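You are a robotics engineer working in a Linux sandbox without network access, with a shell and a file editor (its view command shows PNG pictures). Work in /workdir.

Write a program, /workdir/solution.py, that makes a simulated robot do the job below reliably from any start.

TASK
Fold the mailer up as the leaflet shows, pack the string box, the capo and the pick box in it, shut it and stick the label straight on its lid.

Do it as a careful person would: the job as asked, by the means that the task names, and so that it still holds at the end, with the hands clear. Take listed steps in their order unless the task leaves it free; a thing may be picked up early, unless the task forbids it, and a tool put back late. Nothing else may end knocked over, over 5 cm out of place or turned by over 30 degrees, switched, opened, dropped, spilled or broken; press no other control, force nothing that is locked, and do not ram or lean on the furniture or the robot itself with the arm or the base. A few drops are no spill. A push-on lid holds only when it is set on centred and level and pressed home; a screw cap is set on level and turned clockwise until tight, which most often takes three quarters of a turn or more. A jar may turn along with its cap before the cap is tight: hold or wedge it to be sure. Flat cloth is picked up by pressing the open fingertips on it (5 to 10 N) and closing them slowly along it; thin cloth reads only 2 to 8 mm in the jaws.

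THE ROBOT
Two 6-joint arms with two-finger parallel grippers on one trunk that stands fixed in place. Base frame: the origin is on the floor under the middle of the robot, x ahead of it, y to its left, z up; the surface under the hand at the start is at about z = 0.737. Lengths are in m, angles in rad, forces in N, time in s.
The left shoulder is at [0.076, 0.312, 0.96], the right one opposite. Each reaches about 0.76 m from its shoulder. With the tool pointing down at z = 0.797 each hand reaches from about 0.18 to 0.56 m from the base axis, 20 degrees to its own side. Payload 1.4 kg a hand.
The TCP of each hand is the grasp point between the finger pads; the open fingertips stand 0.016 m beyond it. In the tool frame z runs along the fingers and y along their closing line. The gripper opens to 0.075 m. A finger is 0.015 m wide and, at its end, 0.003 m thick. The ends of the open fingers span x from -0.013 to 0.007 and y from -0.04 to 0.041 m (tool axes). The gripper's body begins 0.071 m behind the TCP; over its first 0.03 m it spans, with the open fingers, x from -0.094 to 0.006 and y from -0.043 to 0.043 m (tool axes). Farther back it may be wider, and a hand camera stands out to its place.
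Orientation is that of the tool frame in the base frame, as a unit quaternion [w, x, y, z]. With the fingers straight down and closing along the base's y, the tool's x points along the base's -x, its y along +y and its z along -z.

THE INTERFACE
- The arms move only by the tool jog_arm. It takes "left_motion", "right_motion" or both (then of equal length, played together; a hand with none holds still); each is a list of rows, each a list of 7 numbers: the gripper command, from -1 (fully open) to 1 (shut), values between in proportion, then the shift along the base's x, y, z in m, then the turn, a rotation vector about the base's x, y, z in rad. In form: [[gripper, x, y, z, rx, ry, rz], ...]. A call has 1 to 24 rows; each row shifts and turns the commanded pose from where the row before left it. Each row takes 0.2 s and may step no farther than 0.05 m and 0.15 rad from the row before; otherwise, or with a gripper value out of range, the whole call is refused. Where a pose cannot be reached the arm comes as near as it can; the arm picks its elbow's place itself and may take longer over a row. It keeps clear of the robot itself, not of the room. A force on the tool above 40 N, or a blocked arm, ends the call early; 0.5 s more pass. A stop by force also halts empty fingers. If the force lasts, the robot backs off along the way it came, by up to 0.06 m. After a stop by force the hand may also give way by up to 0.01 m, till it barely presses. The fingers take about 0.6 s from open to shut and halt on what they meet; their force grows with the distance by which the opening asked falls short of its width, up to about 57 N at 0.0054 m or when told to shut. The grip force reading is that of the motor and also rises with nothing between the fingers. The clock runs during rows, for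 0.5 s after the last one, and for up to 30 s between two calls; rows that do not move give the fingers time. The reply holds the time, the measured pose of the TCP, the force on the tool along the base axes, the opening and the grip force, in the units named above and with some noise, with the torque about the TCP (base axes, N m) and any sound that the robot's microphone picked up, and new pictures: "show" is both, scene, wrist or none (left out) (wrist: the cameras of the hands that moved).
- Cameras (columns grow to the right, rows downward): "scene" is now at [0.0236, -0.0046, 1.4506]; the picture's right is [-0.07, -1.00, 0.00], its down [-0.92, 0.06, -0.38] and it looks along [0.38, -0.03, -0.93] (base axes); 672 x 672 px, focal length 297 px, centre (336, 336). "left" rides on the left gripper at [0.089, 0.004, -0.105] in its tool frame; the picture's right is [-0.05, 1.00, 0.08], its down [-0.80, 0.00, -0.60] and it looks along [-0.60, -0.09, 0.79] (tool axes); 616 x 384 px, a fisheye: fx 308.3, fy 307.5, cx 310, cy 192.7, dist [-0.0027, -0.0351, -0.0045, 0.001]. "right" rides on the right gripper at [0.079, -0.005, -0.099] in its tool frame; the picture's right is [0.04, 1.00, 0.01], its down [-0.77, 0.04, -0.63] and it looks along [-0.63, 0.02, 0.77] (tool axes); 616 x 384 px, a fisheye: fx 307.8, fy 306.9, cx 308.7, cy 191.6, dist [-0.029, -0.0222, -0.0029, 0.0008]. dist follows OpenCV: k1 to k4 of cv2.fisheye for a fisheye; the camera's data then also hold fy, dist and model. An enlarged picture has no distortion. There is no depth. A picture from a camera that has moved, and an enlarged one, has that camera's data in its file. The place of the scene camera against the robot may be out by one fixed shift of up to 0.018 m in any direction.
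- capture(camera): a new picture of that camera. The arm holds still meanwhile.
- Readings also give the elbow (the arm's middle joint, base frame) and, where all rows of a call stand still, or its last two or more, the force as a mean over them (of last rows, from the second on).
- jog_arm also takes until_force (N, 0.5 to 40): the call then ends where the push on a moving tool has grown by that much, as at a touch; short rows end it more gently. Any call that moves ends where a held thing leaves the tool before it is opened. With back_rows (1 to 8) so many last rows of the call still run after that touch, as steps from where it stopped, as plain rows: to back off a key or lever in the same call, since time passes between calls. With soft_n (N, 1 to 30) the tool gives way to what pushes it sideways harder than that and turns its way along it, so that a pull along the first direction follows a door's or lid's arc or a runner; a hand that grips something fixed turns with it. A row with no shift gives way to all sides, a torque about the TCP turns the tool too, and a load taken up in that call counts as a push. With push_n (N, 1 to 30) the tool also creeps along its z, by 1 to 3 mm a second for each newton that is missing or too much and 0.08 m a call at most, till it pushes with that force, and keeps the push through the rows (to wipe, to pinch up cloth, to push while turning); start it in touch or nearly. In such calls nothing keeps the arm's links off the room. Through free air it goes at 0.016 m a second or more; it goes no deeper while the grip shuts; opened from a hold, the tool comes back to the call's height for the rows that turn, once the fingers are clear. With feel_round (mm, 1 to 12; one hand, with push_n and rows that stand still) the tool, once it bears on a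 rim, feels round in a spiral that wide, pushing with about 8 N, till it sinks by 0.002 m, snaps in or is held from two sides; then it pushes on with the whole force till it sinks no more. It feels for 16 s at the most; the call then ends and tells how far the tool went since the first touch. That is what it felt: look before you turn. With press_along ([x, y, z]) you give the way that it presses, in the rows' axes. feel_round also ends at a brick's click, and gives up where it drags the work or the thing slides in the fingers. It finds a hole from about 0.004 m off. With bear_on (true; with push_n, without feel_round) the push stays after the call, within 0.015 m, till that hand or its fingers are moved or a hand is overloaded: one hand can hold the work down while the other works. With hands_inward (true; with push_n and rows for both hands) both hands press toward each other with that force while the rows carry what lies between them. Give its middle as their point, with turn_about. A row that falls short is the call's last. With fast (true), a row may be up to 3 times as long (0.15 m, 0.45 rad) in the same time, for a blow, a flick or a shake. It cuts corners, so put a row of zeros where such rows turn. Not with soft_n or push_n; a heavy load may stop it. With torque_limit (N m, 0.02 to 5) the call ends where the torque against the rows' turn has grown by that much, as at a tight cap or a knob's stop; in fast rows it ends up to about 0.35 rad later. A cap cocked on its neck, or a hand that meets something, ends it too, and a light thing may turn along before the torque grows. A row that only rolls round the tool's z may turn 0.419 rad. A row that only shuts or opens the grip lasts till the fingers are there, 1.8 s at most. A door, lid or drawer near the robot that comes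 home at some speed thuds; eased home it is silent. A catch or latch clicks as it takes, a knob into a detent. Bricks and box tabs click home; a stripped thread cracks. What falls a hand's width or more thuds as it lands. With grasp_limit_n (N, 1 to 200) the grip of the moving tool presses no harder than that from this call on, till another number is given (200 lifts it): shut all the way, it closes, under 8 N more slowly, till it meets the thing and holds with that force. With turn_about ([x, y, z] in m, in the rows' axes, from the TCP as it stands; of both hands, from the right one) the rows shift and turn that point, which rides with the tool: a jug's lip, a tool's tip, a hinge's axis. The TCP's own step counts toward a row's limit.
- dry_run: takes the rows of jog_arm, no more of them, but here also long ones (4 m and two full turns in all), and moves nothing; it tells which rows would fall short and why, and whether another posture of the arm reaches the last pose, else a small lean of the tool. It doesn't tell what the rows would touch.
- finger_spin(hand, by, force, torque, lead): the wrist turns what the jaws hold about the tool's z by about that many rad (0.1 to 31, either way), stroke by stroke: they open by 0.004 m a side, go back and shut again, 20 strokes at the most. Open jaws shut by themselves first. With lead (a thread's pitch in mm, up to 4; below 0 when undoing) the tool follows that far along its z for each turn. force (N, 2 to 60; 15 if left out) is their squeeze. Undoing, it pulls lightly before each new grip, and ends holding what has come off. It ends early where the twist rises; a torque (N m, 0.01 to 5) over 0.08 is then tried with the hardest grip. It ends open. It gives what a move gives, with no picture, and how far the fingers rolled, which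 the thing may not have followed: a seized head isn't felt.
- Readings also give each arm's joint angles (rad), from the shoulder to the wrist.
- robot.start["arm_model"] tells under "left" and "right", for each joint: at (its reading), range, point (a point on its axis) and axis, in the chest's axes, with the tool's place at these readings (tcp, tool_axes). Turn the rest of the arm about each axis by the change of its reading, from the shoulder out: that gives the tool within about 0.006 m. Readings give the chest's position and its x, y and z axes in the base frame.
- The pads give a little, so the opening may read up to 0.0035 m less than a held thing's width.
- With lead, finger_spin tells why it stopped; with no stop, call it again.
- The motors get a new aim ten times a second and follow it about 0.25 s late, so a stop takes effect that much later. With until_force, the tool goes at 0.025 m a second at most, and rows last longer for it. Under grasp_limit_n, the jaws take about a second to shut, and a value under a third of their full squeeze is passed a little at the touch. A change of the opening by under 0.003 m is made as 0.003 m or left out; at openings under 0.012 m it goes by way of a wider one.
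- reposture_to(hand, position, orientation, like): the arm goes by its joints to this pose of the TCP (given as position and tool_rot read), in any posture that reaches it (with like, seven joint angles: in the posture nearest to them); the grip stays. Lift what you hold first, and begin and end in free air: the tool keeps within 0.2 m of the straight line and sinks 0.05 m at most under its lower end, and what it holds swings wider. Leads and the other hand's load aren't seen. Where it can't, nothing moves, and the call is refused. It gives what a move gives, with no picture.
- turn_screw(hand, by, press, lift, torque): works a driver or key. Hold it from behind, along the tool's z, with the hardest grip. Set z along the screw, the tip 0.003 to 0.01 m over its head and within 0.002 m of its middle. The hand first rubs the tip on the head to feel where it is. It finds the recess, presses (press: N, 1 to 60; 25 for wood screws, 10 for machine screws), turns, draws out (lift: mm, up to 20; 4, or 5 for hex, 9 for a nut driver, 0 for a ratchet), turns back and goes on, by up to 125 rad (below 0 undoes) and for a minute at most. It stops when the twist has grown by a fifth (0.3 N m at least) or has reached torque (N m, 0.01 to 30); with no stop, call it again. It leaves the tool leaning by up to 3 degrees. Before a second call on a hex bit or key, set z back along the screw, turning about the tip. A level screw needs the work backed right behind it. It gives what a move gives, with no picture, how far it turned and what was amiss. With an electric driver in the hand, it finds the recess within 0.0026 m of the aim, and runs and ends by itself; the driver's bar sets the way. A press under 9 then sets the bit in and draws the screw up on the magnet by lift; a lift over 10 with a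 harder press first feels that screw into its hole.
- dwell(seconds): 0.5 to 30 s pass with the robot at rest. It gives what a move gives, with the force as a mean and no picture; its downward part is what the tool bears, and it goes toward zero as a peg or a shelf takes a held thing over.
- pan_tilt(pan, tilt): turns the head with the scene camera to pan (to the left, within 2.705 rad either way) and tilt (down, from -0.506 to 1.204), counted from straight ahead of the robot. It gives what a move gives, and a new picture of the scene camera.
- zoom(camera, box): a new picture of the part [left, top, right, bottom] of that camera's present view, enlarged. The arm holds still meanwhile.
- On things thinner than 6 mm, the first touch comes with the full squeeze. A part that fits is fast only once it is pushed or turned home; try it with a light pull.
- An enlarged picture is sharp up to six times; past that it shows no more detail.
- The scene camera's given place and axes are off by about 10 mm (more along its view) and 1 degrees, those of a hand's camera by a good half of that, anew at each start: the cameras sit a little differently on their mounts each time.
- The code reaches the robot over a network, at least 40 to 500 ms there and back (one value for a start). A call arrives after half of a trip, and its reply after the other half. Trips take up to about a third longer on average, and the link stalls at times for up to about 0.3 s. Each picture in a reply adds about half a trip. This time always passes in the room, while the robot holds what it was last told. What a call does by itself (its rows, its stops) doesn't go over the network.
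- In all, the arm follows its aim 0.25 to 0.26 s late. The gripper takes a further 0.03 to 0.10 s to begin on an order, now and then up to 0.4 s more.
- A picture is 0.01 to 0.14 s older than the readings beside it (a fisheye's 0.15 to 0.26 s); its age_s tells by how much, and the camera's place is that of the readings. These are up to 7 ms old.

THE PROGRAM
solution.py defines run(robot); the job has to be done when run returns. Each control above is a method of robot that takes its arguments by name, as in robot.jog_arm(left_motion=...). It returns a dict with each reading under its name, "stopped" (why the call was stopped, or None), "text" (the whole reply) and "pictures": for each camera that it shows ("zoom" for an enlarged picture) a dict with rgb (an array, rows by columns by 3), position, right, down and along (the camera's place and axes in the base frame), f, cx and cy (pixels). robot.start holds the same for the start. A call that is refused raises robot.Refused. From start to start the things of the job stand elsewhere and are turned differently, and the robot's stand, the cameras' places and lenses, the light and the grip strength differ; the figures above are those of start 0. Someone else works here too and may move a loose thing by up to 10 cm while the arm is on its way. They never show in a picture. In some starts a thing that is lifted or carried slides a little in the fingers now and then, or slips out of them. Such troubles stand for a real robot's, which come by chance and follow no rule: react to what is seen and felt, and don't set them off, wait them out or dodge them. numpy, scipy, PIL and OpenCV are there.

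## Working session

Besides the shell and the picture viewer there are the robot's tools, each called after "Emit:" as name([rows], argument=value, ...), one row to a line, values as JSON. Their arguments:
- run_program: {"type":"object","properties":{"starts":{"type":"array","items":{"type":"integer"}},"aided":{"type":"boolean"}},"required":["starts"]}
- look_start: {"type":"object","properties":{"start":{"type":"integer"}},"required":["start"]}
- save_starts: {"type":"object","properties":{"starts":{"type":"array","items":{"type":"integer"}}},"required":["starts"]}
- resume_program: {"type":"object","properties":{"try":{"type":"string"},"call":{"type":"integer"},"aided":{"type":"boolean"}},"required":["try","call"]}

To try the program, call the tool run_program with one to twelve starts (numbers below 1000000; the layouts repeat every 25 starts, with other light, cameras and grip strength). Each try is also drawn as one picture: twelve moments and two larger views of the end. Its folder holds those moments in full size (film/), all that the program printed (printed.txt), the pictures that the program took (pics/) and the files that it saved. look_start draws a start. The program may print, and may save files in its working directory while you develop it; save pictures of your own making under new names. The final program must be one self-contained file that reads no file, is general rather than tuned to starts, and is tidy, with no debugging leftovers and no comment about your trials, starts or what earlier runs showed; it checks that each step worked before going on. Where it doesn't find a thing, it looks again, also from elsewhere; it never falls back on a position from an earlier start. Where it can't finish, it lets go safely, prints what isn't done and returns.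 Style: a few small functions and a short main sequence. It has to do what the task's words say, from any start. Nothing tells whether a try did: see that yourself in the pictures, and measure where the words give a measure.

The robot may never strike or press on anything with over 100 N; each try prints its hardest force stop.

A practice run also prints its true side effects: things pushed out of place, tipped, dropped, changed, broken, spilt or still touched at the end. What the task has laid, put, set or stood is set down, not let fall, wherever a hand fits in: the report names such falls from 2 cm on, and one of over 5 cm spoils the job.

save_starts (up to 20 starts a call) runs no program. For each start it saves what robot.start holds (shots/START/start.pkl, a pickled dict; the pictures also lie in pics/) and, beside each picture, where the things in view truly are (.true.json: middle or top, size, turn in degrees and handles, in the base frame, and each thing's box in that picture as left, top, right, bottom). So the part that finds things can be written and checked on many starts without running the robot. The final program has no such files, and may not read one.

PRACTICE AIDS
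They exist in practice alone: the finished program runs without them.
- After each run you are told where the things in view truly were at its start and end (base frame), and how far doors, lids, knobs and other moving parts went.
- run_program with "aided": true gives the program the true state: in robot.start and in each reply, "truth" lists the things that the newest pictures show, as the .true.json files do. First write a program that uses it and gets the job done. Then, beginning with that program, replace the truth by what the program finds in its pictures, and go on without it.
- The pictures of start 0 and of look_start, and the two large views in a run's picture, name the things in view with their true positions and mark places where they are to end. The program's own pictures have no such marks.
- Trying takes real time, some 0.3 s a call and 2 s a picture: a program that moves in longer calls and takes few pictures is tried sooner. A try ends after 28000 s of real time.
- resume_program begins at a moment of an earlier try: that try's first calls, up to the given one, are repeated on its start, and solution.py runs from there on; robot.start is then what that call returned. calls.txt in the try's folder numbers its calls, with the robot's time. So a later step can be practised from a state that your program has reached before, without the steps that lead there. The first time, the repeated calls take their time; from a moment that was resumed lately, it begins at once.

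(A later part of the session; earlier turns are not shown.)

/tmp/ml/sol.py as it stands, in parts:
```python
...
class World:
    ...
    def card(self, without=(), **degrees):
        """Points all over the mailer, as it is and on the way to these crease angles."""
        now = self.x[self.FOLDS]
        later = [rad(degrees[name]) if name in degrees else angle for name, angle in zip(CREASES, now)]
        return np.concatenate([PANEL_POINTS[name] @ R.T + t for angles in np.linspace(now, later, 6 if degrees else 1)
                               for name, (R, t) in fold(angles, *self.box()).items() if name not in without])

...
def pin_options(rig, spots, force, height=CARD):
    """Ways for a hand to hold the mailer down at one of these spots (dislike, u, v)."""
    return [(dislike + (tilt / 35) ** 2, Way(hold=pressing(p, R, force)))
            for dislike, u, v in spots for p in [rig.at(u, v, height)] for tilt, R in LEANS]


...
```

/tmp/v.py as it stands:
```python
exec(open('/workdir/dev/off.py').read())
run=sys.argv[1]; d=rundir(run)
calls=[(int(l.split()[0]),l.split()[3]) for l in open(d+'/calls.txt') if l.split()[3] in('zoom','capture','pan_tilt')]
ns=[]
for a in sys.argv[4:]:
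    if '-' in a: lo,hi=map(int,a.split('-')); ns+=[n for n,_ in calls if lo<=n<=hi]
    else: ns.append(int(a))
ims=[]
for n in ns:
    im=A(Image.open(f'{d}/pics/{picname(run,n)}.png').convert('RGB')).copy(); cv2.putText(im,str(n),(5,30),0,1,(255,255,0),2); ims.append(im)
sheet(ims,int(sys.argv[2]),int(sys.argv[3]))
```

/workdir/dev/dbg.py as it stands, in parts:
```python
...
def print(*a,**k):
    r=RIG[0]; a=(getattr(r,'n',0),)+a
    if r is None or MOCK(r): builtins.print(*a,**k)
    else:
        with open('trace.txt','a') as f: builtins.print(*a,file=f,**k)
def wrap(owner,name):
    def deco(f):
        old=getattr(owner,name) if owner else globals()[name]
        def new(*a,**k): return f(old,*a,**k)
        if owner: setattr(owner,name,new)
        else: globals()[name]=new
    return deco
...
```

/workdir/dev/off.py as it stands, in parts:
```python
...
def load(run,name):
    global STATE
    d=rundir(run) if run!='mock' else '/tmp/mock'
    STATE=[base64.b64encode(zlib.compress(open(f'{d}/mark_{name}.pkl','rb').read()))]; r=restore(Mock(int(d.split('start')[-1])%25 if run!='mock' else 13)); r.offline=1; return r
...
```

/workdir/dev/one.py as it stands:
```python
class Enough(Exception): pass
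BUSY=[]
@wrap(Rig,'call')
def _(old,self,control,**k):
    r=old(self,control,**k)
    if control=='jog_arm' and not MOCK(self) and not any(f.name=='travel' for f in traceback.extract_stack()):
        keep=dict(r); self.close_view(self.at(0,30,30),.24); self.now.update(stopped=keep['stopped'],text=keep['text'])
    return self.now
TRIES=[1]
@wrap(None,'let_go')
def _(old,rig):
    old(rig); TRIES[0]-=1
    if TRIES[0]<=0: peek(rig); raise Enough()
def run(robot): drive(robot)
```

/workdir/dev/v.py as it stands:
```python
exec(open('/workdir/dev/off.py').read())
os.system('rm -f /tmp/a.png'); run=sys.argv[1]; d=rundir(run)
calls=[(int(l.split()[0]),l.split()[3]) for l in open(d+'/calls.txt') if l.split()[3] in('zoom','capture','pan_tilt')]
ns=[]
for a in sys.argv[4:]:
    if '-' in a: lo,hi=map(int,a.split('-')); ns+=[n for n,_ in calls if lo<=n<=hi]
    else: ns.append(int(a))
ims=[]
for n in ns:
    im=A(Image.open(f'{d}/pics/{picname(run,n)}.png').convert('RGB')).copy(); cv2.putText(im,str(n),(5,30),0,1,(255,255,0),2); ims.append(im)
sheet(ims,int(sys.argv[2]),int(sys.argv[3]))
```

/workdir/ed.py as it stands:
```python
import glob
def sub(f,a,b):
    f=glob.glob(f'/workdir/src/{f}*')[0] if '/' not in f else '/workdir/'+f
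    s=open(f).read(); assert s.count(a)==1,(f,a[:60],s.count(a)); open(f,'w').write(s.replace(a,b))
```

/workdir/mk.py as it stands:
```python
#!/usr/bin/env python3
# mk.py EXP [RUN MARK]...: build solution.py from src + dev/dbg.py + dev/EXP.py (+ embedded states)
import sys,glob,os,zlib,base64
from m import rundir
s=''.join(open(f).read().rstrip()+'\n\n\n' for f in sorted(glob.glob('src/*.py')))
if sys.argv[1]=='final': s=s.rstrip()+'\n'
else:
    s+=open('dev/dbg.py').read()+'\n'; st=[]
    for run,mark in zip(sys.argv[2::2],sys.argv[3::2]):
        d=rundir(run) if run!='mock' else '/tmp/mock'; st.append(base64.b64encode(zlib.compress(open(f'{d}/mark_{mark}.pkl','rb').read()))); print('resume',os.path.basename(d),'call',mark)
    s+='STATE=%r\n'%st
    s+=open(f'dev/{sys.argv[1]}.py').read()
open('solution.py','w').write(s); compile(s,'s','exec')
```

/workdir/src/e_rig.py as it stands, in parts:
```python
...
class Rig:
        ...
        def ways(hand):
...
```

View /tmp/a.png

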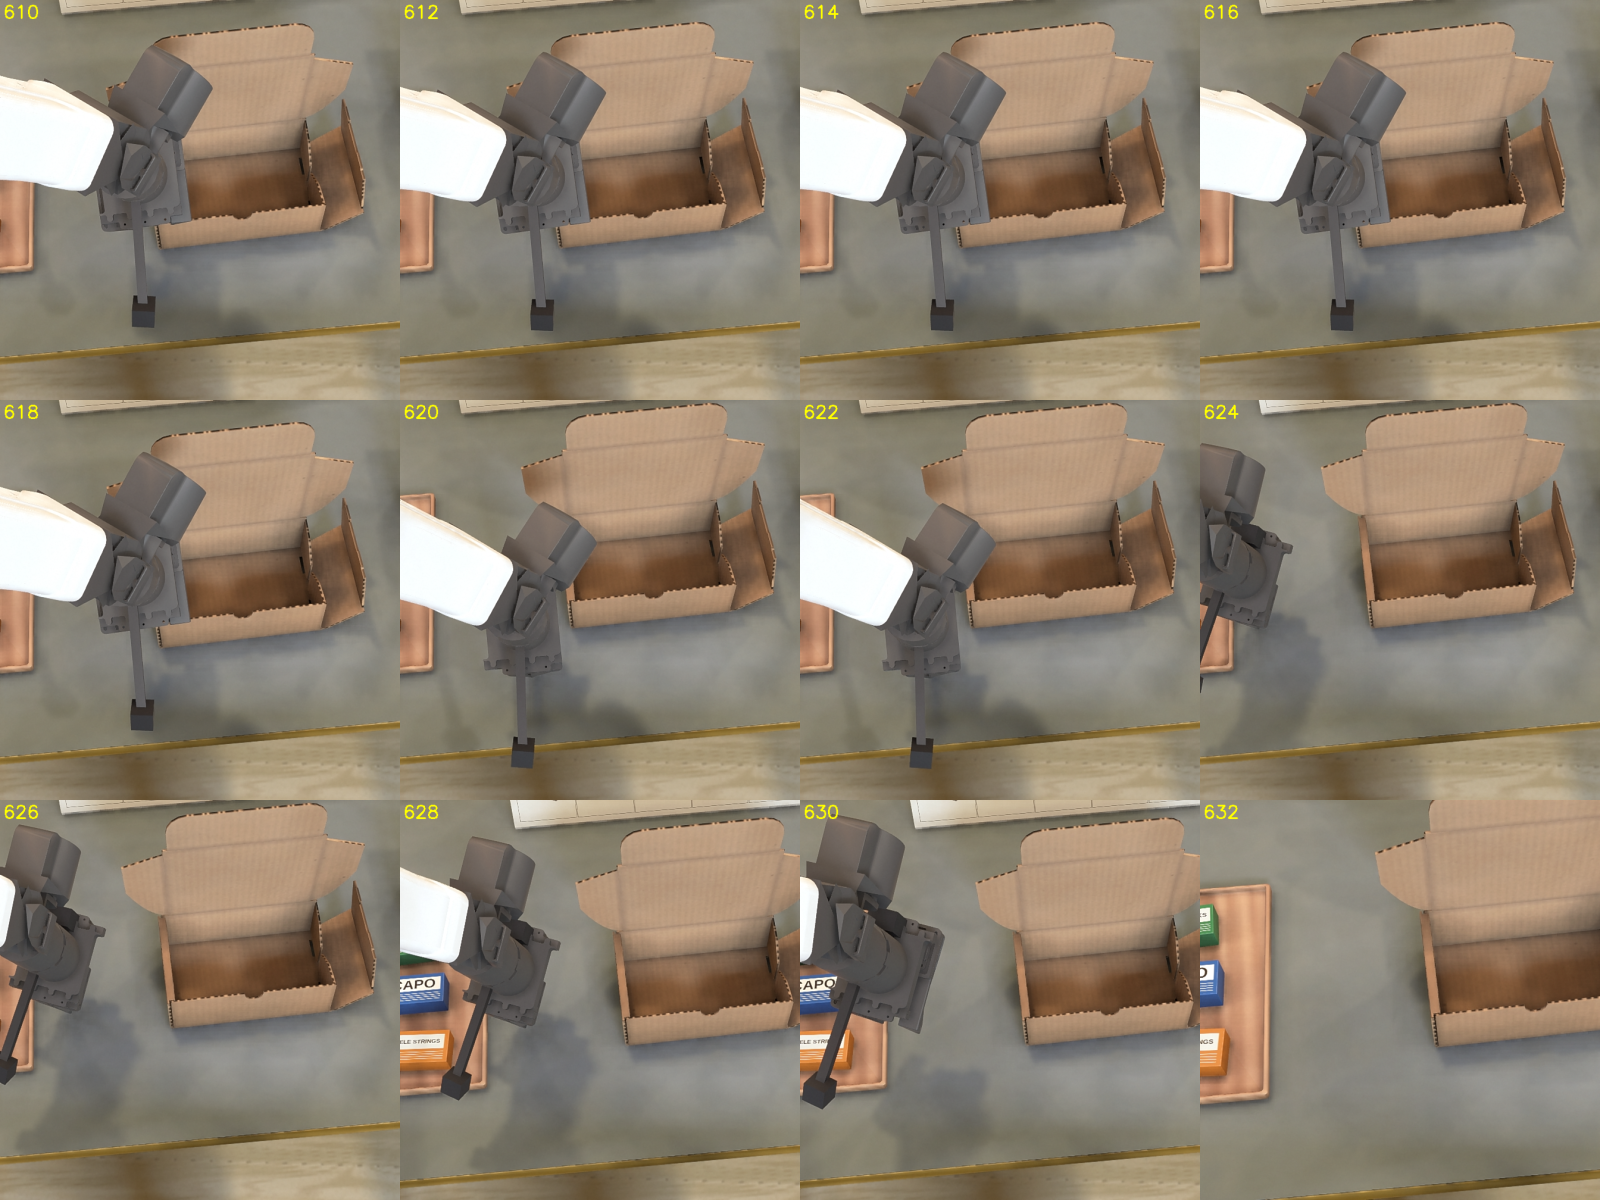

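```bash
cd /workdir; python3 - <<'EOF'
import pickle
f=open('runs/113_start5/log.pkl','rb')
while 1:
    try: r=pickle.load(f)
    except EOFError: break
    if r['now'].get('stopped') and r['control']=='jog_arm': print(r['n'],'\n'.join(l[:330] for l in r['now']['text'].split('\n') if not l.startswith('truth'))); break
EOF
python3 dev/lg.py 113_start5 0 999 lr back front bearL fearL outerL topL innerL | cut -c1-210; grep -h "dry_run" -r dev old 2>/dev/null | head -3
```

```text
469 t: 825.8
left_position: [0.3813, 0.0715, 0.8083]
left_tool_rot: [0.13, 0.013, 0.991, -0.008]
left_wrist_force: [-0.7, 0.3, 2.0]
left_wrist_torque: [0.0, 0.04, -0.02]
left_finger_gap: 0.0
left_finger_force: 30.1
left_joint angles: [0.614, 0.562, 0.0, 1.796, 0.559, 1.703, 0.572]
left_elbow: [0.191, 0.207, 1.183]
right_position: [0.3821, -0.0417, 0.7517]
right_tool_rot: [0.236, 0.005, 0.96, 0.153]
right_wrist_force: [0.1, -0.6, 2.0]
right_wrist_torque: [0.03, -0.01, 0.02]
right_finger_gap: 0.0
right_finger_force: 0.0
right_joint angles: [0.625, 0.588, 0.0, 2.176, -0.192, 1.6, 0.627]
right_elbow: [0.1951, -0.2029, 1.1803]
left joints allow a turn about the tool's z of: [0.873, -1.396]
chest position: [-0.0001, 0.0001, 0.9601]
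chest axes: [[1.0, 0.0, 0.0], [0.0, 1.0, 0.0], [0.0, 0.0, 1.0]]
head pan, tilt: [0.0, 1.148]
stops so far: 1, the hardest at 40 N
stopped in row 2 (right hand): the force on the tool passed its limit at 40 N (the readings are from after the stop); the commanded pose is now the measured one
441 travel  l[-129 -25 75] e[1 -2 -2] F[-1 0 0] g75 r[25 -4 25] e[0 0 -5] F[1 0 0] g0 back=73 front=85 bearL=89 fearL=82 outerL=33 topL=68 innerL=-0 box[-1 0 1 -0 t0] 
443 take_hold  l[-129 -25 75] e[1 -2 -2] F[0 0 0] g75 r[25 -4 26] e[0 0 -5] F[1 0 0] g0  
445 settle  l[-129 -25 75] e[1 -2 -2] F[-1 0 0] g75 r[26 -4 20] e[-1 0 1] F[0 0 0] g0  
447 take_hold  l[-129 -25 75] e[1 -2 -2] F[1 0 0] g75 r[23 -2 6] e[2 -2 -6] F[1 -1 4] g0 back=73 front=85 bearL=89 fearL=82 outerL=33 topL=68 innerL=-0 box[-2 3 1 -0 t0] 
449 take_hold  l[-129 -25 75] e[1 -2 -2] F[0 1 0] g75 r[28 -6 1] e[-3 2 2] F[3 -3 25] g0  
453 roll_side  l[-116 -11 39] e[1 -2 -3] F[0 0 1] g75 r[28 -8 1] e[-2 2 2] F[2 -3 25] g0 back=73 front=85 bearL=89 fearL=82 outerL=33 topL=68 innerL=-0 box[-2 1 1 -0 t0] 
455 track  l[-103 -8 50] e[-7 -4 -7] F[0 0 -2] g75 r[26 -7 2] e[0 1 1] F[2 -2 23] g0 back=73 front=85 bearL=89 fearL=82 outerL=42 topL=68 innerL=-0 box[-2 1 1 -0 t0] 
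457 track  l[-102 -8 57] e[-4 -4 -5] F[-1 0 -1] g75 r[25 -7 2] e[0 1 1] F[5 -3 25] g0 back=73 front=85 bearL=89 fearL=82 outerL=49 topL=68 innerL=-0 box[-2 1 1 -0 t0] 
459 track  l[-101 -14 62] e[1 -1 1] F[-2 1 -2] g75 r[25 -7 2] e[0 1 1] F[6 -4 25] g0 back=73 front=84 bearL=89 fearL=83 outerL=52 topL=68 innerL=-0 box[-2 1 1 -0 t0] 
461 track  l[-98 -15 69] e[4 0 1] F[-1 1 -1] g75 r[25 -7 2] e[1 1 0] F[6 -3 24] g0 back=73 front=84 bearL=89 fearL=85 outerL=61 topL=68 innerL=-0 box[-2 1 1 -0 t0] 
463 track  l[-90 -15 73] e[3 0 1] F[-2 2 0] g75 r[25 -7 2] e[1 1 1] F[5 -3 26] g0 back=73 front=84 bearL=89 fearL=87 outerL=75 topL=69 innerL=-0 box[-2 1 1 -0 t0] 
465 track  l[-86 -16 74] e[2 1 1] F[-2 0 2] g75 r[25 -7 2] e[1 1 1] F[5 -2 23] g0 back=73 front=84 bearL=89 fearL=88 outerL=81 topL=69 innerL=-0 box[-2 1 1 -0 t0] 
467 roll_side  l[-72 -8 52] e[-8 6 -37] F[-5 -7 21] g41 r[28 -8 2] e[1 1 1] F[4 -2 24] g0 back=76 front=84 bearL=109 fearL=154 outerL=95 topL=40 innerL=60 box[1 0 1 -0 t0] 
469 press_home  l[-77 -7 65] e[-17 5 -50] F[0 -1 2] g0 r[25 -3 7] e[3 -4 -4] F[1 0 2] g0 back=76 front=84 bearL=94 fearL=91 outerL=65 topL=73 innerL=32 box[6 2 1 -0 t0] stopped in row 2 (right hand): the force 
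470     back=76 front=84 bearL=94 fearL=89 outerL=65 topL=73 innerL=32 box[6 2 1 -0 t0] 
471 draw_back  l[-78 -29 118] e[-2 2 14] F[-1 0 0] g15 r[26 -3 7] e[0 0 0] F[0 -1 1] g0 back=76 front=84 fearL=87 outerL=51 topL=76 innerL=30 box[7 2 1 -0 t0] 
473 let_go  l[-77 -29 118] e[-2 2 14] F[1 1 0] g15 r[25 -4 6] e[3 -3 -6] F[1 -2 5] g0  
475 let_go  l[-77 -29 118] e[-2 2 14] F[0 0 0] g15 r[33 -15 14] e[-4 8 7] F[1 0 1] g0  
477 travel  l[-496 -186 208] e[-3 0 10] F[0 0 0] g74 r[436 -161 213] e[0 6 5] F[-1 -1 0] g74  box[7 2 1 -0 t0] 
        r=robot.dry_run(left_motion=[row(rig.sent['left'],(pL,RL))]+[[1.,0,0,0,0,0,0]]*n,right_motion=[row(rig.sent['right'],(pR+d*.005*first,RR))]+[[1.,*map(float,d*.005),0,0,0]]*n)
```

```bash
cd /workdir; sed -n '/^class Arm/,$p' src/c_arm.py | head -120; grep -n "^TIP\|^JOINTS\|^BALLS\|^RADII\|^LEEWAY" src/*.py
```

```text
class Arm:
    """Kinematics of one arm, for one pose or many. Its poses are those of the point between the fingertips."""

    UPRIGHT = A([0, 0, 0, 0, np.pi / 2, 0])

    def __init__(self, start, hand):
        m, chest = start["arm_model"][hand], A(start["chest position"])
        self.at, self.range = A(m["at"])[JOINTS], A(m["range"])[JOINTS]
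        self.points, self.axes = A(m["point"])[JOINTS] + chest, unit(A(m["axis"])[JOINTS])
        self.R = Rotation.from_matrix(A(m["tool_axes"]).T).as_matrix()
        self.p = A(m["tcp"]) + chest + self.R @ TIP
        self.p, self.R, self.points, self.axes = self.forward(self.UPRIGHT)
        self.at = self.UPRIGHT
        self.points[4, 0] -= 0.026      # to the middle of that joint's motor
        self.straight = -np.diff(np.arctan2(*np.diff(self.points[1:4, ::2].T)))[0]      # the elbow of the stretched arm
        self.range[2, 0] = self.straight + 0.2

    def forward(self, q):
        """Tip, tool axes, and a point and the axis of every joint."""
        turns = rot(self.axes * (q - self.at)[..., None])
        R, t, points, axes = np.eye(3) + 0 * turns[..., 0, :, :], np.zeros(3), [], []
        for j, (c, a) in enumerate(zip(self.points, self.axes)):
            points.append(R @ c + t)
            axes.append(R @ a)
            R = R @ turns[..., j, :, :]
            t = points[-1] - R @ c
        return R @ self.p + t, R @ self.R, np.stack(points, -2), np.stack(axes, -2)

    def inverse(self, p, R):
        """Joint angles for a pose, whether or not the joints can turn that far."""
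        base, shoulder, elbow, pitch = self.points[:4]
        centre = A([*self.points[5, :2], self.points[4, 2]])
        x, y, z = np.moveaxis(p - R @ (self.p - centre) - base, -1, 0)
        swing = np.arctan2(y, x)
        M = rot(-swing[..., None] * UP) @ R
        dip = np.arctan2(M[..., 0, 2], M[..., 2, 2]) % (2 * np.pi)
        upper, fore, wrist, foot = (complex(d[2], d[0]) for d in (elbow - shoulder, pitch - elbow, centre - pitch, shoulder - base))
        span = z + 1j * np.hypot(x, y) - foot - wrist * np.exp(1j * dip)
        cosine = (np.abs(span) ** 2 - abs(upper) ** 2 - abs(fore) ** 2) / (2 * abs(upper * fore))
        bend = self.straight + np.arccos(np.clip(cosine, -1, 1)) - 3 * np.clip(cosine - 1, 0, 0.3)
        lift = np.angle(span / (upper + fore * np.exp(1j * bend)))
        turns = [swing, lift, bend, dip - lift - bend, -np.arcsin(np.clip(M[..., 1, 2], -1, 1)), np.arctan2(M[..., 1, 0], M[..., 1, 1])]
        return self.UPRIGHT + np.stack(turns, -1) * np.sign(self.axes.sum(1))

    def slack(self, q):
        """How far the joints are from the ends of their ranges."""
        return np.minimum(q - self.range[:, 0], self.range[:, 1] - q).min(-1)

    def balls(self, q, gap):
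        """Centres of the balls that cover the hand and the arm."""
        p, R, points, _ = self.forward(q)
        hand = HAND_BALLS[:, :3] + np.multiply.outer(gap, BALL_SPREAD)[..., None] * [0, 1, 0]
        links = [np.linspace(points[..., j, :], points[..., j + 1, :], n, axis=-2)[..., 1:, :] for j, n in ((1, 5), (2, 7))]
        return np.concatenate([p[..., None, :] + hand @ np.swapaxes(R, -1, -2), *links, points[..., 4:5, :]], -2)

    def give(self, q, force):
        """How much farther the joints must be sent for the fingertips to press with this force."""
        p, _, points, axes = self.forward(q)
        return (np.cross(axes, p[..., None, :] - points) * force[..., None, :]).sum(-1) / STIFFNESS

    def sag(self, q):
        """How far the arm's own weight bends each joint."""
        p, R, points, axes = self.forward(q)
        centres = np.r_[(points[1:5] + points[2:6]) / 2, [p + R @ [-0.04, 0, -0.115]]]
        weights = np.outer([1.47, 0.98, 0.46, 0.4, 0.75], -9.81 * UP)
        return SAG * [axes[j] @ np.cross(centres - points[j], weights)[max(j - 1, 0):].sum(0) for j in range(6)]


def distance_apart(way, others):
    """The least distance between one arm's balls along a way and the other arm's along each of several ways.
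    Ways of equal length are gone together, otherwise the shorter one first."""
    use, m, n = np.r_[0, 1, 12, 13, 16:len(RADII)], len(way), others.shape[1]
    steps = np.arange(m if m == n else m + n - 1)
    a = way[..., use, :].astype(np.float32)[np.clip(steps - (n - 1) * (n < m), 0, m - 1)]
    b = others[..., use, :].astype(np.float32)[:, np.clip(steps - (m - 1) * (m < n), 0, n - 1)]
    square = (b ** 2).sum(-1)[..., None] + (a ** 2).sum(-1)[..., None, :] - b @ (2 * a.swapaxes(-1, -2))
    radii = np.r_[RADII[use][:-1], 0.03].astype(np.float32)       # the wrists' motors may come nearer than the rest
    return (np.sqrt(np.abs(square)) - np.add.outer(radii, radii)).min((1, 2, 3, 4))


class Camera:
    """A picture with its lens and its place."""

    def __init__(self, picture):
        self.rgb = picture["rgb"]
        self.p = A(picture["position"], float)
        self.R = Rotation.from_matrix(A([picture[k] for k in ("right", "down", "along")]).T).as_matrix()
        self.f = A([picture["f"], picture.get("fy", picture["f"])])
        self.centre = A([picture["cx"], picture["cy"]]) - 0.5
        self.lens = [*picture["dist"][::-1], 1] if picture.get("dist") is not None else None

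    def project(self, X):
        d = (X - self.p) @ self.R
        if self.lens is None:
            return self.centre + self.f * d[..., :2] / np.maximum(d[..., 2:], 1e-3)
        r = np.linalg.norm(d[..., :2], axis=-1, keepdims=True) + 1e-12
        angle = np.minimum(np.arctan2(r, d[..., 2:]), 1.4)
        return self.centre + self.f * d[..., :2] / r * angle * np.polyval(self.lens, angle ** 2)

    def ray(self, uv):
        xy = (A(uv, float) - self.centre) / self.f
        if self.lens is None:
            return unit(np.concatenate([xy, np.ones_like(xy[..., :1])], -1)) @ self.R.T
        angle = r = np.linalg.norm(xy, axis=-1, keepdims=True) + 1e-12
        for _ in range(8):
            angle = r / np.polyval(self.lens, angle ** 2)
        return np.concatenate([xy / r * np.sin(angle), np.cos(angle)], -1) @ self.R.T

    def on_level(self, uv, z):
        """Where the rays of these pixels meet the height z."""
        d = self.ray(uv)
        return self.p + d * (z - self.p[2]) / d[..., 2:]

    def sees(self, uv, border=4):
        inside = ((uv > border) & (uv < A(self.rgb.shape[1::-1]) - 1 - border)).all(-1)
        return inside if self.lens is None else inside & (np.linalg.norm((uv - self.centre) / self.f, axis=-1) < 0.93)


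def sample(image, uv):
    return map_coordinates(image, [uv[..., 1], uv[..., 0]], order=1, mode="nearest")
src/c_arm.py:3:JOINTS = [0, 1, 3, 4, 5, 6]
src/c_arm.py:4:TIP = A([-0.002, 0.0, 0.016])          # between the fingertips, from the TCP in tool axes
src/c_arm.py:14:RADII = np.r_[HAND_BALLS[:, 3], np.full(9, 0.038), 0.045, 0.045]
src/c_arm.py:15:LEEWAY = np.minimum(RADII + 0.003, 0.022)      # the room that each ball should have
```

```bash
cd /workdir; sed -n 1,16p src/c_arm.py | cut -c1-220; cat src/j_pack.py src/k_lid.py src/l_label.py; python3 dev/v.py 113_start5 4 400 462 466 468 470
```

```text
# ---------------------------------------------------------------- arms and cameras

JOINTS = [0, 1, 3, 4, 5, 6]
TIP = A([-0.002, 0.0, 0.016])          # between the fingertips, from the TCP in tool axes
STIFFNESS = A([70, 70, 70, 11, 11, 11])    # of the joints, N m per rad
SAG = rad([0, 0.05, 0.08, 0.55, 0.5, 0])   # how far the joints give, per N m
# Balls that cover a hand: x, y, z from the fingertips and radius (mm). The first two are the fingertips.
FINGER_BALLS = [(x, s * y, z, r) for x, y, z, r in (
    (0, 1, -4, 4), (1, 3, -17, 5), (-13, 3, -18, 5), (-1, 6, -34, 8), (-17, 6, -34, 7), (-31, 6, -36, 7),
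    (-5, 10, -57, 12), (-28, 10, -57, 12), (-51, 10, -59, 12)) for s in (1, -1)]
HAND_BALLS = A(FINGER_BALLS + [(x, y, -94, 22) for x in (-11, -42, -73) for y in (-27, 27)] + [
    (-42, 0, -135, 34), (-42, 0, -180, 34), (91, 0, -130, 26), (40, 0, -138, 10)]) / 1000
BALL_SPREAD = np.sign(HAND_BALLS[:, 1]) * np.r_[np.full(len(FINGER_BALLS), 0.5), np.full(10, 0.22)]
RADII = np.r_[HAND_BALLS[:, 3], np.full(9, 0.038), 0.045, 0.045]
LEEWAY = np.minimum(RADII + 0.003, 0.022)      # the room that each ball should have

# ---------------------------------------------------------------- packing

SLOT = {"string box": 52, "pick box": -54, "capo": -2}      # where each thing goes, along u (mm)


def pick_options(thing):
    """Ways to take a thing by its sides."""
    middle, axes, half = thing
    for quarter, lean, side in product(range(4), (-30, -15, 0, 15, 25, 35), (0, -7, 7, -14, 14)):
        width, base = 2 * half[1 - quarter % 2], axes @ rot(UP * quarter * np.pi / 2)
        grip = Pose(middle + UP * (0.007 - half[2]), rot(base[:, 0] * rad(side)) @ base @ rot([0, -rad(lean), 0]) @ DOWN)
        ready = grip.moved(gap=min(width + 0.026, OPEN))
        if width < 0.063:
            yield (lean / 25) ** 2 + (side / 5) ** 2 + 3 * (quarter % 2), Way(
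                near=[ready.moved(UP * h) for h in (0.075, 0.022)], take=[ready, grip], lift=[grip.moved(UP * h) for h in (0.025, 0.085)])


def place_options(rig, thing, grip, u):
    """Ways to set a thing that is held in this grip down in the mailer, its length from front to back."""
    across, level = np.arctan2(*(rig.way(0, 1) @ thing.axes)[1::-1]), unit(grip.R[:, 1] * LEVEL)
    width = 2 * thing.half @ np.abs(level @ thing.axes)
    for v, turn in product((4, -4, -12), (across, across + np.pi)):
        place = Pose(rig.at(u, v, CARD + 7 + abs(u) / 25), rot(rig.way(0, -1) * u / 440) @ rot(UP * turn) @ rot(np.cross(grip.R[:, 1], level)) @ grip.R)
        if v - thing.half[0] * 1000 > -48:
            yield (4 - v) / 10, Way(near=[place.moved(UP * h) for h in (0.08, 0.026)], lower=[place],
                                    leave=[place.moved(UP * h, gap=width + 0.007) for h in (0, 0.07)])


def plan_packing(rig, name):
    """The hand, and its ways to take a thing and to set it down."""
    thing, card, plans = rig.obstacles.pop(name), rig.world.card(), []
    picks = list(pick_options(thing))
    for hand in HANDS:
        for (_, pick), cost in zip(picks, rig.rate(hand, picks, card)[0]):
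            places = list(place_options(rig, thing, pick.take[1], SLOT[name]))
            R, t = motion(rig.world.place(), FOR_SIDES - [0, 0.08 * SIDE[hand], 0])
            elsewhere = rig.rate(hand, [(dislike + 15, way.carried(R, t)) for dislike, way in places], card @ R.T + t)[0].min()
            plans.append((cost + min(rig.rate(hand, places, card)[0].min(), elsewhere, 200), hand, pick))
    rig.obstacles[name] = thing
    cost, hand, pick = min(plans, key=lambda plan: plan[0])
    if cost == np.inf:
        raise Trouble("no hand reaches it")
    return hand, pick, make_room(rig, lambda: {hand: (list(place_options(rig, thing, pick.take[1], SLOT[name])), rig.world.card())}, FOR_SIDES)[hand]


def put_in(rig, name):
    world, thing, (hand, pick, place) = rig.world, rig.obstacles[name], plan_packing(rig, name)

    def check_grip():
        if rig.gap(hand) < 0.015:
            raise Trouble("it is not in the fingers")
    rig.travel({hand: pick[0]})
    seen = find_item(name, rig.view(hand), thing.middle * LEVEL + rig.at(0, 0) * UP, 0.08)
    make_sure(rig, is_near(seen, thing), thing.middle)
    pick = pick.carried(np.eye(3), ((seen or thing).middle - thing.middle) * LEVEL)
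    rig.move({hand: pick.near})
    rig.settle(hand)
    rig.move({hand: pick.take[:1]}, step=0.012)
    rig.move({hand: pick.take[1:]}, wait=6, grasp_limit_n=10)
    rig.move({hand: pick.lift}, step=0.02)
    check_grip()
    try:
        rig.travel({hand: place[0]}, thing.half[0])
        check_mailer(rig)
    except Trouble:
        rig.travel({hand: pick[-1]}, thing.half[0])
        rig.move({hand: pick[::-1]}, step=0.012)
        raise
    rig.move({hand: place.near}, step=0.02)
    rig.settle(hand)
    check_grip()
    rig.move({hand: place.lower}, step=0.01)
    rig.move({hand: place.leave}, step=0.015)
    rig.obstacles[name] = thing._replace(middle=place.lower[0].p)


def pack(rig, name):
    def is_in(_):
        thing = rig.obstacles[name] = locate(rig, name, rig.obstacles[name].middle)
        look(rig)
        return abs(rig.local(thing.middle)[0] - SLOT[name]) < 15 and abs(rig.local(thing.middle)[1]) < 45
    is_in(0)
    persist(rig, f"packing the {name}", lambda _: put_in(rig, name), is_in, 5)
    del rig.obstacles[name]
# ---------------------------------------------------------------- the lid

LID = ["lid", "tuck", "wingL", "wingR"]


def backstop(rig, hand):
    """The plan by which a hand stands its shut fingers on the table right behind the back wall."""
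    s, options = SIDE[hand], []
    for u, tilt, away, far in product((38, 48), (44, 52), (0.02, 0.15), ((0.08, 0.035, 0), (0.045, 0.025, 0.05), (0, 0.02, 0.07))):
        hold = pressing(rig.at(s * u, 74, 1), tilted(rig, (s, away), tilt, (0, -1)), 10)
        near = [hold[0].moved(rig.world.box()[0] @ (A(far) * [s, 1, 1])), hold[0].moved(rig.way(s, 0.4) * 0.01)]
        options.append(((u - 38) / 10 + 5 * away + 30 * far[2], Way(near=near, hold=hold[1:])))
    return options, rig.world.card(["back"])


def wing_options(rig, hand, wanted):
    """Ways to take a wing of the standing lid by its faces from above and bend it in."""
    name, s = "wing" + END[hand], SIDE[hand]
    wing, start = crease(rig, name, 198), rig.world.angle(name)
    for lean, peak in product((50, 58, 65), (wanted, wanted - 8)):
        def held(angle, gap=0.0):
            return Pose(wing.at(29, angle), wing.tool(angle, -s * lean, s), gap)
        yield (lean - 50) / 4 + (wanted - peak) / 2, Way(
            pinch=[held(start, 0.04).back(0.05), held(start, 0.04), held(start)], bend=[held(angle) for angle in np.linspace(start, peak, 8)[1:]],
            leave=[held(90), held(90, 0.03), held(90, 0.03).back(0.06)])


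def tuck_options(rig, hand, wanted):
    """Ways to take the tuck flap by its faces and bend it forward."""
    s, a, b = SIDE[hand], rig.world.angle("lid"), rig.world.angle("tuck")
    for u, lean, camera, peak in product((0, s * 25), (0, 15, 30, 42), (1, -1), wanted - A([0, 9, 18])):
        lid = crease(rig, "lid", u)

        def held(angle, bend, radius=27, gap=0.0):
            return Pose(lid.next(119.5, angle).at(radius, angle + bend), lid.tool(angle + bend, s * lean, camera), gap)
        yield (lean / 30) ** 2 + (wanted - peak) / 4 + abs(u) / 50, Way(
            pinch=[held(a, b, 75, 0.05), held(a, b, gap=0.05), held(a, b)],
            bend=[held(*angles) for angles in np.linspace((a, b), (-6, peak), 6)[1:]],
            leave=[held(0, 0.58 * peak, radius, gap) for radius, gap in ((27, 0), (27, 0.04), (75, 0.04))])


def fold_flap(rig, hand, name, options, peak, least):
    """Bend a wing or the tuck flap until it stays at the least angle."""
    world = rig.world

    def step(tries):
        way = set_to(rig, FOR_LID, hand, lambda: ((options(rig, hand, peak + 6 * tries), world.card(LID)), backstop(rig, OTHER[hand])))
        pinch(rig, hand, way.pinch, 0.02)
        rig.move({hand: way.bend}, step=0.015, wait=22)
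        rig.move({hand: way.leave}, step=0.02)
        world.expect(**{name: least + 5})

    def is_bent(tries):
        look(rig, {"lid": range(-10, 21, 2), name: range(0, 111, 4)})
        return world.angle(name) > least - 3 * tries
    persist(rig, f"folding the lid's {'tuck flap' if name == 'tuck' else hand + ' wing'}", step, is_bent)


def nearer_hand(rig):
    return LEFT if rig.at(0, 0)[1] > -0.02 else RIGHT


def crease_options(rig, hand):
    """Ways to push the bent tuck flap on under the lid with one finger, till both fingers have the fold between them."""
    s, a, b = SIDE[hand], rig.world.angle("lid"), rig.world.angle("tuck")
    lid = crease(rig, "lid", -s * 40)
    for lean, camera in product((0, 12, 24, 34), (1, -1)):
        push = [Pose(lid.next(119.5, angle).at(36, angle + bend, -CARD / 2) - gap / 2 * lid.along(tool + 90),
                     lid.tool(tool, s * lean, camera), gap, force * rig.way(0, 1, -1.5))
                for angle, bend, tool, gap, force in np.linspace((a, b, 10, 0.055, 0), (41, 120, 22, 0.042, 3.5), 5)]
        yield (lean / 20) ** 2, Way(near=[push[0].moved(-far * lid.along(min(a + b, 75) + 110)) for far in (0.06, 0.007)], push=push,
                                    leave=[push[-1].eased(gap=0.06), push[-1].back(0.08, gap=OPEN)])


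def crease_tuck(rig, gap):
    """Squeeze the tuck flap against the lid; the narrower the gap, the farther it stays bent."""
    world, hand = rig.world, nearer_hand(rig)
    way = set_to(rig, FOR_LID, hand, lambda: ((crease_options(rig, hand), world.card(LID)), backstop(rig, OTHER[hand])))
    rig.move({hand: way.near})
    rig.settle(hand)
    rig.track(hand, way.push, 0.016)
    rig.move({hand: [rig.goal[hand].moved(gap=gap)]}, wait=22, grasp_limit_n=200)
    rig.trim[hand] *= 0
    rig.push(hand, way.leave, step=0.015)
    world.expect(lid=20, tuck=95)


def shut_options(rig, hand):
    """Ways to take the lid by its front fold, steer the tuck flap in behind the front wall and press the lid home with one finger."""
    lid, start = crease(rig, "lid", 0), rig.world.angle("lid")
    for lean, camera, tilt in product((0, 12, 24, 34), (1, -1), (39, 32)):
        def fork(angle, tool, gap):
            return Pose(lid.at(90, angle, -CARD / 2) + gap / 2 * lid.along(tool + 90), lid.tool(tool, SIDE[hand] * lean, camera), gap)
        seat, home = fork(start, max(start - 38, -8), 0.042), fork(91, 0, 0.06)
        yield (lean / 20) ** 2 + (39 - tilt) / 2, Way(
            near=[seat.back(0.08), seat.back(0.015)], lower=[seat, fork(56, 22, 0.04)], insert=[fork(56, 22, 0.029), fork(77, tilt, 0.029)],
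            home=[fork(78, 18, 0.036), fork(81, 0, 0.06), home], leave=[home.moved(UP * 0.07)])


def lead_lid_down(rig):
    world, hand = rig.world, nearer_hand(rig)
    way = make_room(rig, lambda: {hand: (list(shut_options(rig, hand)), world.card(LID + ["front"]))}, FOR_LID)[hand]
    rig.travel({hand: way[0]})
    check_mailer(rig)
    rig.move({hand: way.near}, grasp_limit_n=200)
    rig.settle(hand)
    rig.track(hand, way.lower)
    rig.move({hand: way.insert[:1]}, wait=3)
    rig.track(hand, way.insert + way.home)
    rig.move({hand: [way.home[-1].moved(force=-5 * UP)]}, step=0.012, wait=15)
    rig.trim[hand] *= 0
    rig.move({hand: way.leave}, step=0.02)
    world.expect(lid=89)


def shut_lid(rig):
    world = rig.world
    for hand in (RIGHT, LEFT):
        fold_flap(rig, hand, "wing" + END[hand], wing_options, 154, 79)
    fold_flap(rig, nearer_hand(rig), "tuck", tuck_options, 105, 38)

    def step(tries):
        if world.angle("tuck") < 70 or tries == 3:
            crease_tuck(rig, 0.018 * (tries < 3))
        else:
            lead_lid_down(rig)

    def is_shut(_):
        look(rig, {"lid": range(0, 93, 3), "tuck": range(40, 111, 7)})
        return world.angle("lid") > 84
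    persist(rig, "shutting the lid", step, is_shut, 7)
    world.fix(back=90, lid=90, tuck=90, wingL=90, wingR=90)
# ---------------------------------------------------------------- the label

LABEL_U, LID_TOP = 17, 57       # where the leaflet has the label, and the shut lid's height (mm)


def peel_options(label):
    """Ways to take the label by the edge that stands up from the feeder."""
    edge = Hinge(label.middle - 0.025 * label.axes[:, 0], label.axes[:, 1], -label.axes[:, 0])
    for angle, lean in product((35, 42, 49, 56, 62), (0, -8, 8)):
        grip = Pose(edge.at(5, 35), edge.tool(angle, lean, -1))
        ready = grip.moved(gap=0.062 * np.sin(rad(angle)))
        yield (angle - 35) / 4 + abs(lean) / 2, Way(near=[ready.back(0.04), ready.back(0.003)], take=[grip.moved(gap=0.02), grip],
                                                   peel=[grip.moved(UP * 0.1)])


def lay_options(rig, grip, label):
    """Ways to lay the held label on the lid, far end first, and to draw the fingers off its near end."""
    square = rig.world.box()[0] @ rot(UP * np.pi / 2) @ label.axes.T @ grip.R
    for tilt in (50, 42, 34):
        R = rot(rig.way(1, 0) * (rad(tilt) - np.arctan2(square[:, 2] @ rig.way(0, 1), -square[2, 2]))) @ square
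        lay = [Pose(rig.at(LABEL_U, 46 - r * np.cos(a), LID_TOP + r * np.sin(a)), R) for a, r in np.linspace((rad(92 - tilt), 77), (rad(4), 73), 6)]
        free = lay[-1].moved(R[:, 1] * np.sign(R[2, 1]) * 0.006, gap=0.012)
        yield (50 - tilt) / 4, Way(near=[lay[0].moved(UP * h) for h in (0.07, 0.015)], lay=lay, open=[free],
                                   leave=[free.moved(rig.way(0, -1) * 0.044), free.moved(rig.way(0, -1) * 0.044 + UP * 0.03)])


def peel_label(rig, way):
    label = rig.obstacles["label"]
    rig.travel({RIGHT: way[0]})
    seen = find_label(rig.view(RIGHT), label.middle * LEVEL + rig.at(0, 0) * UP, 0.1)
    make_sure(rig, is_near(seen, label), label.middle)
    rig.move({RIGHT: way.near}, step=0.012)
    rig.settle(RIGHT)
    rig.move({RIGHT: way.take}, wait=4, grasp_limit_n=200)
    rig.move({RIGHT: way.peel}, step=0.006)
    if rig.gap(RIGHT) < 0.0001:
        raise Trouble("it is not in the fingers")


def stick_label(rig):
    world, things = rig.world, rig.obstacles
    label, feeder = things.pop("label"), things.pop("feeder")
    try:
        peel = rig.best({RIGHT: (list(peel_options(label)), world.card())})[RIGHT]
    finally:
        things.update(label=label, feeder=feeder)

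    def plans():
        return {RIGHT: (list(lay_options(rig, peel.take[-1], label)), world.card(LID + ["front"])),
                LEFT: (pin_options(rig, [(0, LABEL_U, 25)], 6, LID_TOP), world.card())}
    make_room(rig, plans, FOR_LID)
    peel_label(rig, peel)
    world.find(rig.close_view(rig.at(0, 0), 0.25))
    ways = rig.best(plans())
    rig.travel({RIGHT: ways[RIGHT][0]}, 0.07)
    rig.move({RIGHT: ways[RIGHT].near}, step=0.012)
    rig.settle(RIGHT)
    rig.move({RIGHT: ways[RIGHT].lay}, step=0.005)
    rig.travel({LEFT: ways[LEFT][0]})
    take_hold(rig, {LEFT: ways[LEFT]})
    rig.move({RIGHT: ways[RIGHT].open}, wait=3)
    rig.move({RIGHT: ways[RIGHT].leave}, step=0.005)


def press_label(rig):
    """Press the label down all over, from the end that stuck first."""
    hand = nearer_hand(rig)
    options = [((tilt / 25) ** 2, Way(presses=[press[k] for v, u in product((38, 19, 0, -19, -38), (-17, 17))
                                               for press in [pressing(rig.at(LABEL_U + u, v, LID_TOP), R, 5)] for k in (0, 1, 2, 1, 0)]))
               for tilt, R in LEANS[::3]]
    way = rig.best({hand: (options, rig.world.card())})[hand]
    rig.travel({hand: way[0]})
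    rig.move({hand: way}, step=0.007)
    rig.park()


def label_lid(rig):
    def is_on(_):
        look(rig)
        if find_label(rig.close_view(rig.at(0, 0), 0.16), rig.at(0, 0, LID_TOP) - UP * LABEL_HEIGHT, 0.13):
            return True
        note_label(rig, locate(rig, "label", rig.obstacles["label"].middle))
    is_on(0)
    persist(rig, "sticking the label on", lambda _: stick_label(rig), is_on)
    press_label(rig)
```

View /tmp/a.png

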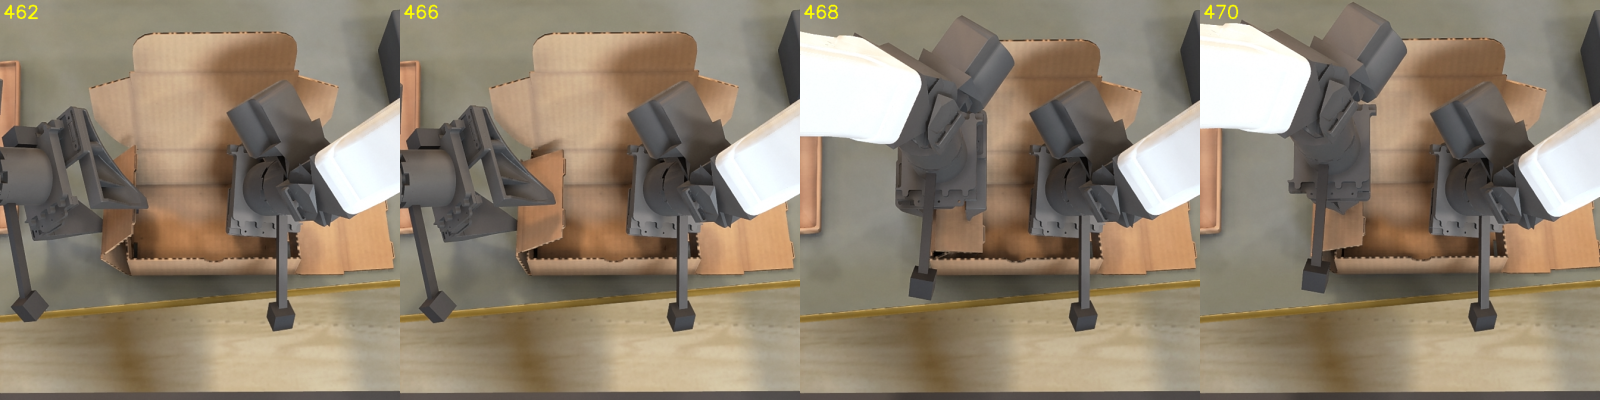

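```bash
cd /workdir; python3 - <<'EOF'
from ed import sub
sub('h_',"spots = [(u / 60 + abs(v - 10) / 20, u, v) for u in (20, 55, 85, 130) for v in (10, -15)]","spots = [((u / 35) ** 2 + abs(v - 10) / 20, u, v) for u in (20, 55, 85, 130) for v in (10, -15)]")
sub('h_',"(pin_options(rig, spots, 14), world.card(back=106))","(pin_options(rig, spots, 20), world.card(back=106))")
EOF
cat > dev/x43.py <<'EOF'
exec(open('/workdir/dev/one.py').read()) if 0 else None
EOF
sed 's/^TRIES=\[1\]/TRIES=[2]/' dev/one.py > dev/x43.py; cat >> dev/x43.py <<'EOF'
@wrap(Rig,'move')
def _(old,self,ways,*a,**k):
    if k.get('wait')==20:
        for p in ways[LEFT][:-1]: old(self,{LEFT:[p]},step=.02)
        return old(self,{LEFT:ways[LEFT][-1:]},*a,**k)
    return old(self,ways,*a,**k)
EOF
./mk.py x43 109_start12 222; ls pics data | head -30
```

```text
resume 109_start12 call 222
data:
1.pkl
11.pkl
16.pkl
17.pkl
19.pkl
21.pkl
22.pkl
24.pkl
4.pkl
5.pkl
cal_1.pkl
cal_11.pkl
cal_16.pkl
cal_17.pkl
cal_19.pkl
cal_21.pkl
cal_22.pkl
cal_24.pkl
cal_4.pkl
cal_5.pkl
calpics.pkl
calposes.pkl

pics:
```

Emit:
resume_program(try="109_start12", call=222, aided=true)

```text
start 12: the program ran to its end; ended at 435 s after 66 calls; force stops 0; side effects: none; picture: runs/115_start12/film.png
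truly, at the start (base frame, m): mailer middle [0.392, 0.035, 0.734], turned -69.0 degrees; string box middle [0.298, 0.412, 0.747], turned -89.0 degrees; mailer inside top [0.396, 0.037, 0.735], turned -69.0 degrees; capo middle [0.39, 0.419, 0.748], turned -86.0 degrees; pick box middle [0.475, 0.437, 0.747], turned 68.0 degrees; label middle [0.481, -0.266, 0.807], turned -85.0 degrees; mailer left inner wall middle [0.327, 0.21, 0.734], turned to 0.0 degrees (shut 90.0, open 0.0); spares tray middle [0.39, 0.419, 0.737], turned -86.0 degrees; label feeder middle [0.518, -0.262, 0.77], turned -85.0 degrees; mailer left wall top middle [0.337, 0.182, 0.734], turned to 0.0 degrees (shut 90.0, open 0.0); mailer left outer wall middle [0.348, 0.153, 0.734], turned to 0.0 degrees (shut 90.0, open 0.0); mailer left front ear middle [0.267, 0.119, 0.734], turned to -0.0 degrees (shut 90.0, open 0.0); mailer left back ear middle [0.432, 0.18, 0.734], turned to 0.0 degrees (shut 90.0, open 0.0); sandwich press switch middle [0.621, -0.66, 0.92], turned to -7.0 degrees (shut -7.0, open 7.0); mailer left lid wing middle [0.521, 0.198, 0.734], turned to 0.0 degrees (shut 90.0, open 0.0); mailer right inner wall middle [0.458, -0.14, 0.734], turned to 0.0 degrees (shut 90.0, open 0.0)
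truly, at the end (base frame, m): mailer middle [0.39, 0.017, 0.734], turned -73.0 degrees; string box middle [0.298, 0.412, 0.747], turned -89.0 degrees; mailer inside top [0.394, 0.018, 0.735], turned -73.0 degrees; capo middle [0.39, 0.419, 0.748], turned -86.0 degrees; pick box middle [0.475, 0.437, 0.747], turned 68.0 degrees; label middle [0.481, -0.266, 0.807], turned -85.0 degrees; spares tray middle [0.39, 0.419, 0.737], turned -86.0 degrees; empty can middle [0.144, -0.669, 0.949], turned -173.0 degrees; label feeder middle [0.518, -0.262, 0.77], turned -85.0 degrees; mailer right front ear middle [0.359, -0.119, 0.759], turned to -14.6 degrees (shut 90.0, open 0.0); mailer right inner wall middle [0.446, -0.162, 0.734], turned to 0.1 degrees (shut 90.0, open 0.0); mailer right wall top middle [0.437, -0.133, 0.734], turned to -0.1 degrees (shut 90.0, open 0.0); mailer left inner wall middle [0.335, 0.196, 0.735], turned to 1.3 degrees (shut 90.0, open 0.0); mailer right outer wall middle [0.427, -0.103, 0.734], turned to 0.0 degrees (shut 90.0, open 0.0); mailer right lid wing middle [0.484, -0.066, 0.85], turned to 0.1 degrees (shut 90.0, open 0.0); mailer left wall top middle [0.344, 0.167, 0.734], turned to 1.3 degrees (shut 90.0, open 0.0)
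truly, parts that move: mailer left inner wall turns from 90 (shut) to 0 (open) degrees: 0 at the start, 0 to 1.3 on the way, 1.3 at the end; mailer left wall top turns from 90 (shut) to 0 (open) degrees: 0 at the start, 0 to 1.3 on the way, 1.3 at the end; mailer left outer wall turns from 90 (shut) to 0 (open) degrees: 0 at the start, -0.8 to 0 on the way, -0.8 at the end; mailer left front ear turns from 90 (shut) to 0 (open) degrees: -0 at the start, -6.4 to -0 on the way, -6.4 at the end; mailer left back ear turns from 90 (shut) to 0 (open) degrees: 0 at the start, 0 to 9 on the way, 9 at the end; sandwich press switch turns from -7 (shut) to 7 (open) degrees: -7 at the start, -7 to -7 on the way, -7 at the end; mailer left lid wing turns from 90 (shut) to 0 (open) degrees: 0 at the start, 0 to 4.6 on the way, -0 at the end; mailer right inner wall turns from 90 (shut) to 0 (open) degrees: 0 at the start, 0 to 0.1 on the way, 0.1 at the end
```

```bash
cd /workdir; grep -v " why " runs/115_start12/trace.txt | cut -c1-150; python3 dev/lg.py 115_start12 258 999 lr back lid front bearL bearR outerL| cut -c1-180; python3 dev/v.py 115_start12 4 400 266-284
```

```text
222 - raising the back wall 0 t=358
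222   plan 1 3s l[-160  192   56] t64@-174 c@-85 | r[130 -15  21] t30@-76 c@-140
236    see left 0.50 n 127 [0. 0. 0.] err [-3 -1  0]
242    peak (0.386 0.015 -74) err [-2 -1  0] bearL=9 fearR=-15 lid=6 wingL=4
244    done F3/23 (0.386 0.015 -74) err [-2 -1  0] back=54 front=87 wingL=2
250   look (0.388 0.015 -73) err [ 0 -1  1] fearL=-6
250 - raising the back wall 1 t=393
250   plan 0 0s l[-106  191  142] t68@171 c@-97 | r[200 -25  21] t43@-77 c@-77
262    see left 0.84 n 129 [1.1 4.3 0.2] err [-1  3  0]
280    peak (0.389 0.020 -73) err [-1  3  0] back=142 lid=22
282    done F13/22 (0.389 0.020 -73) err [-1  3  0] lid=10
288   peek (0.389 0.020 -73) err [-1  3  0] 
288 ERROR FAILED raising the back wall: Enough() [('raise_wall', 1592), ('persist', 1413)]
288 END FAILED raising the back wall: Enough() t=435 real 125 cpu 7
258     lid=1 bearL=9 bearR=-1 box[-1 3 1 0 t0] 
259 take_hold  l[-108 190 144] e[2 1 -2] F[-1 0 0] g0 r[200 -29 -3] e[0 4 5] F[-1 -1 22] g0  
263 lay_lid_ov  l[-57 189 139] e[1 2 3] F[-1 1 1] g0 r[202 -32 -2] e[1 4 5] F[0 3 21] g0 lid=1 bearL=9 bearR=-1 box[3 0 1 0 t0] 
265 lay_lid_ov  l[-55 137 171] e[-1 4 3] F[0 3 0] g0 r[202 -32 -2] e[1 4 5] F[0 1 21] g0  
267 lay_lid_ov  l[-56 71 190] e[0 4 2] F[0 2 0] g0 r[202 -32 -2] e[1 4 5] F[-1 2 21] g0 lid=4 bearR=-1 box[3 0 1 0 t0] 
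269 lay_lid_ov  l[-57 33 187] e[1 3 2] F[0 2 0] g0 r[202 -32 -2] e[1 4 5] F[1 2 21] g0 lid=5 bearR=-1 box[3 0 1 0 t0] 
271 lay_lid_ov  l[-57 -8 175] e[1 3 3] F[0 1 1] g0 r[202 -32 -2] e[1 4 5] F[0 1 21] g0 lid=7 bearR=-1 box[3 0 1 0 t0] 
273 lay_lid_ov  l[-58 -44 140] e[3 2 3] F[1 2 0] g0 r[203 -32 -2] e[1 4 5] F[1 1 22] g0 lid=7 bearR=-1 box[3 0 2 0 t1] 
275 lay_lid_ov  l[-49 -42 93] e[4 5 1] F[-1 1 2] g0 r[202 -32 -2] e[1 4 5] F[-1 2 21] g0 lid=8 front=87 box[3 0 1 0 t0] 
277 lay_lid_ov  l[-41 -35 56] e[6 17 -2] F[-1 -2 4] g0 r[203 -32 -2] e[1 4 5] F[-1 3 21] g0 lid=25 front=87 box[3 0 1 0 t0] 
279 lay_lid_ov  l[-40 -34 50] e[10 34 -20] F[-1 -3 13] g0 r[203 -32 -2] e[1 4 5] F[0 1 21] g0 back=142 lid=22 front=86 box[3 0 1 0 t0] 
281 lay_lid_ov  l[-107 143 172] e[1 -2 2] F[0 -1 0] g0 r[202 -32 -2] e[2 4 5] F[0 0 21] g0 lid=10 bearR=-1 box[3 0 1 0 t0] 
283 let_go  l[-107 143 172] e[1 -2 2] F[0 1 0] g0 r[202 -20 8] e[1 -8 -8] F[-1 0 0] g0  
285 let_go  l[-107 143 172] e[1 -2 2] F[0 0 0] g0 r[205 -29 21] e[-2 1 0] F[0 1 -1] g0  
287 travel  l[-498 -44 216] e[1 2 1] F[1 -1 -1] g75 r[363 -227 215] e[-2 1 2] F[-1 0 0] g75  box[3 0 1 0 t0] 
```

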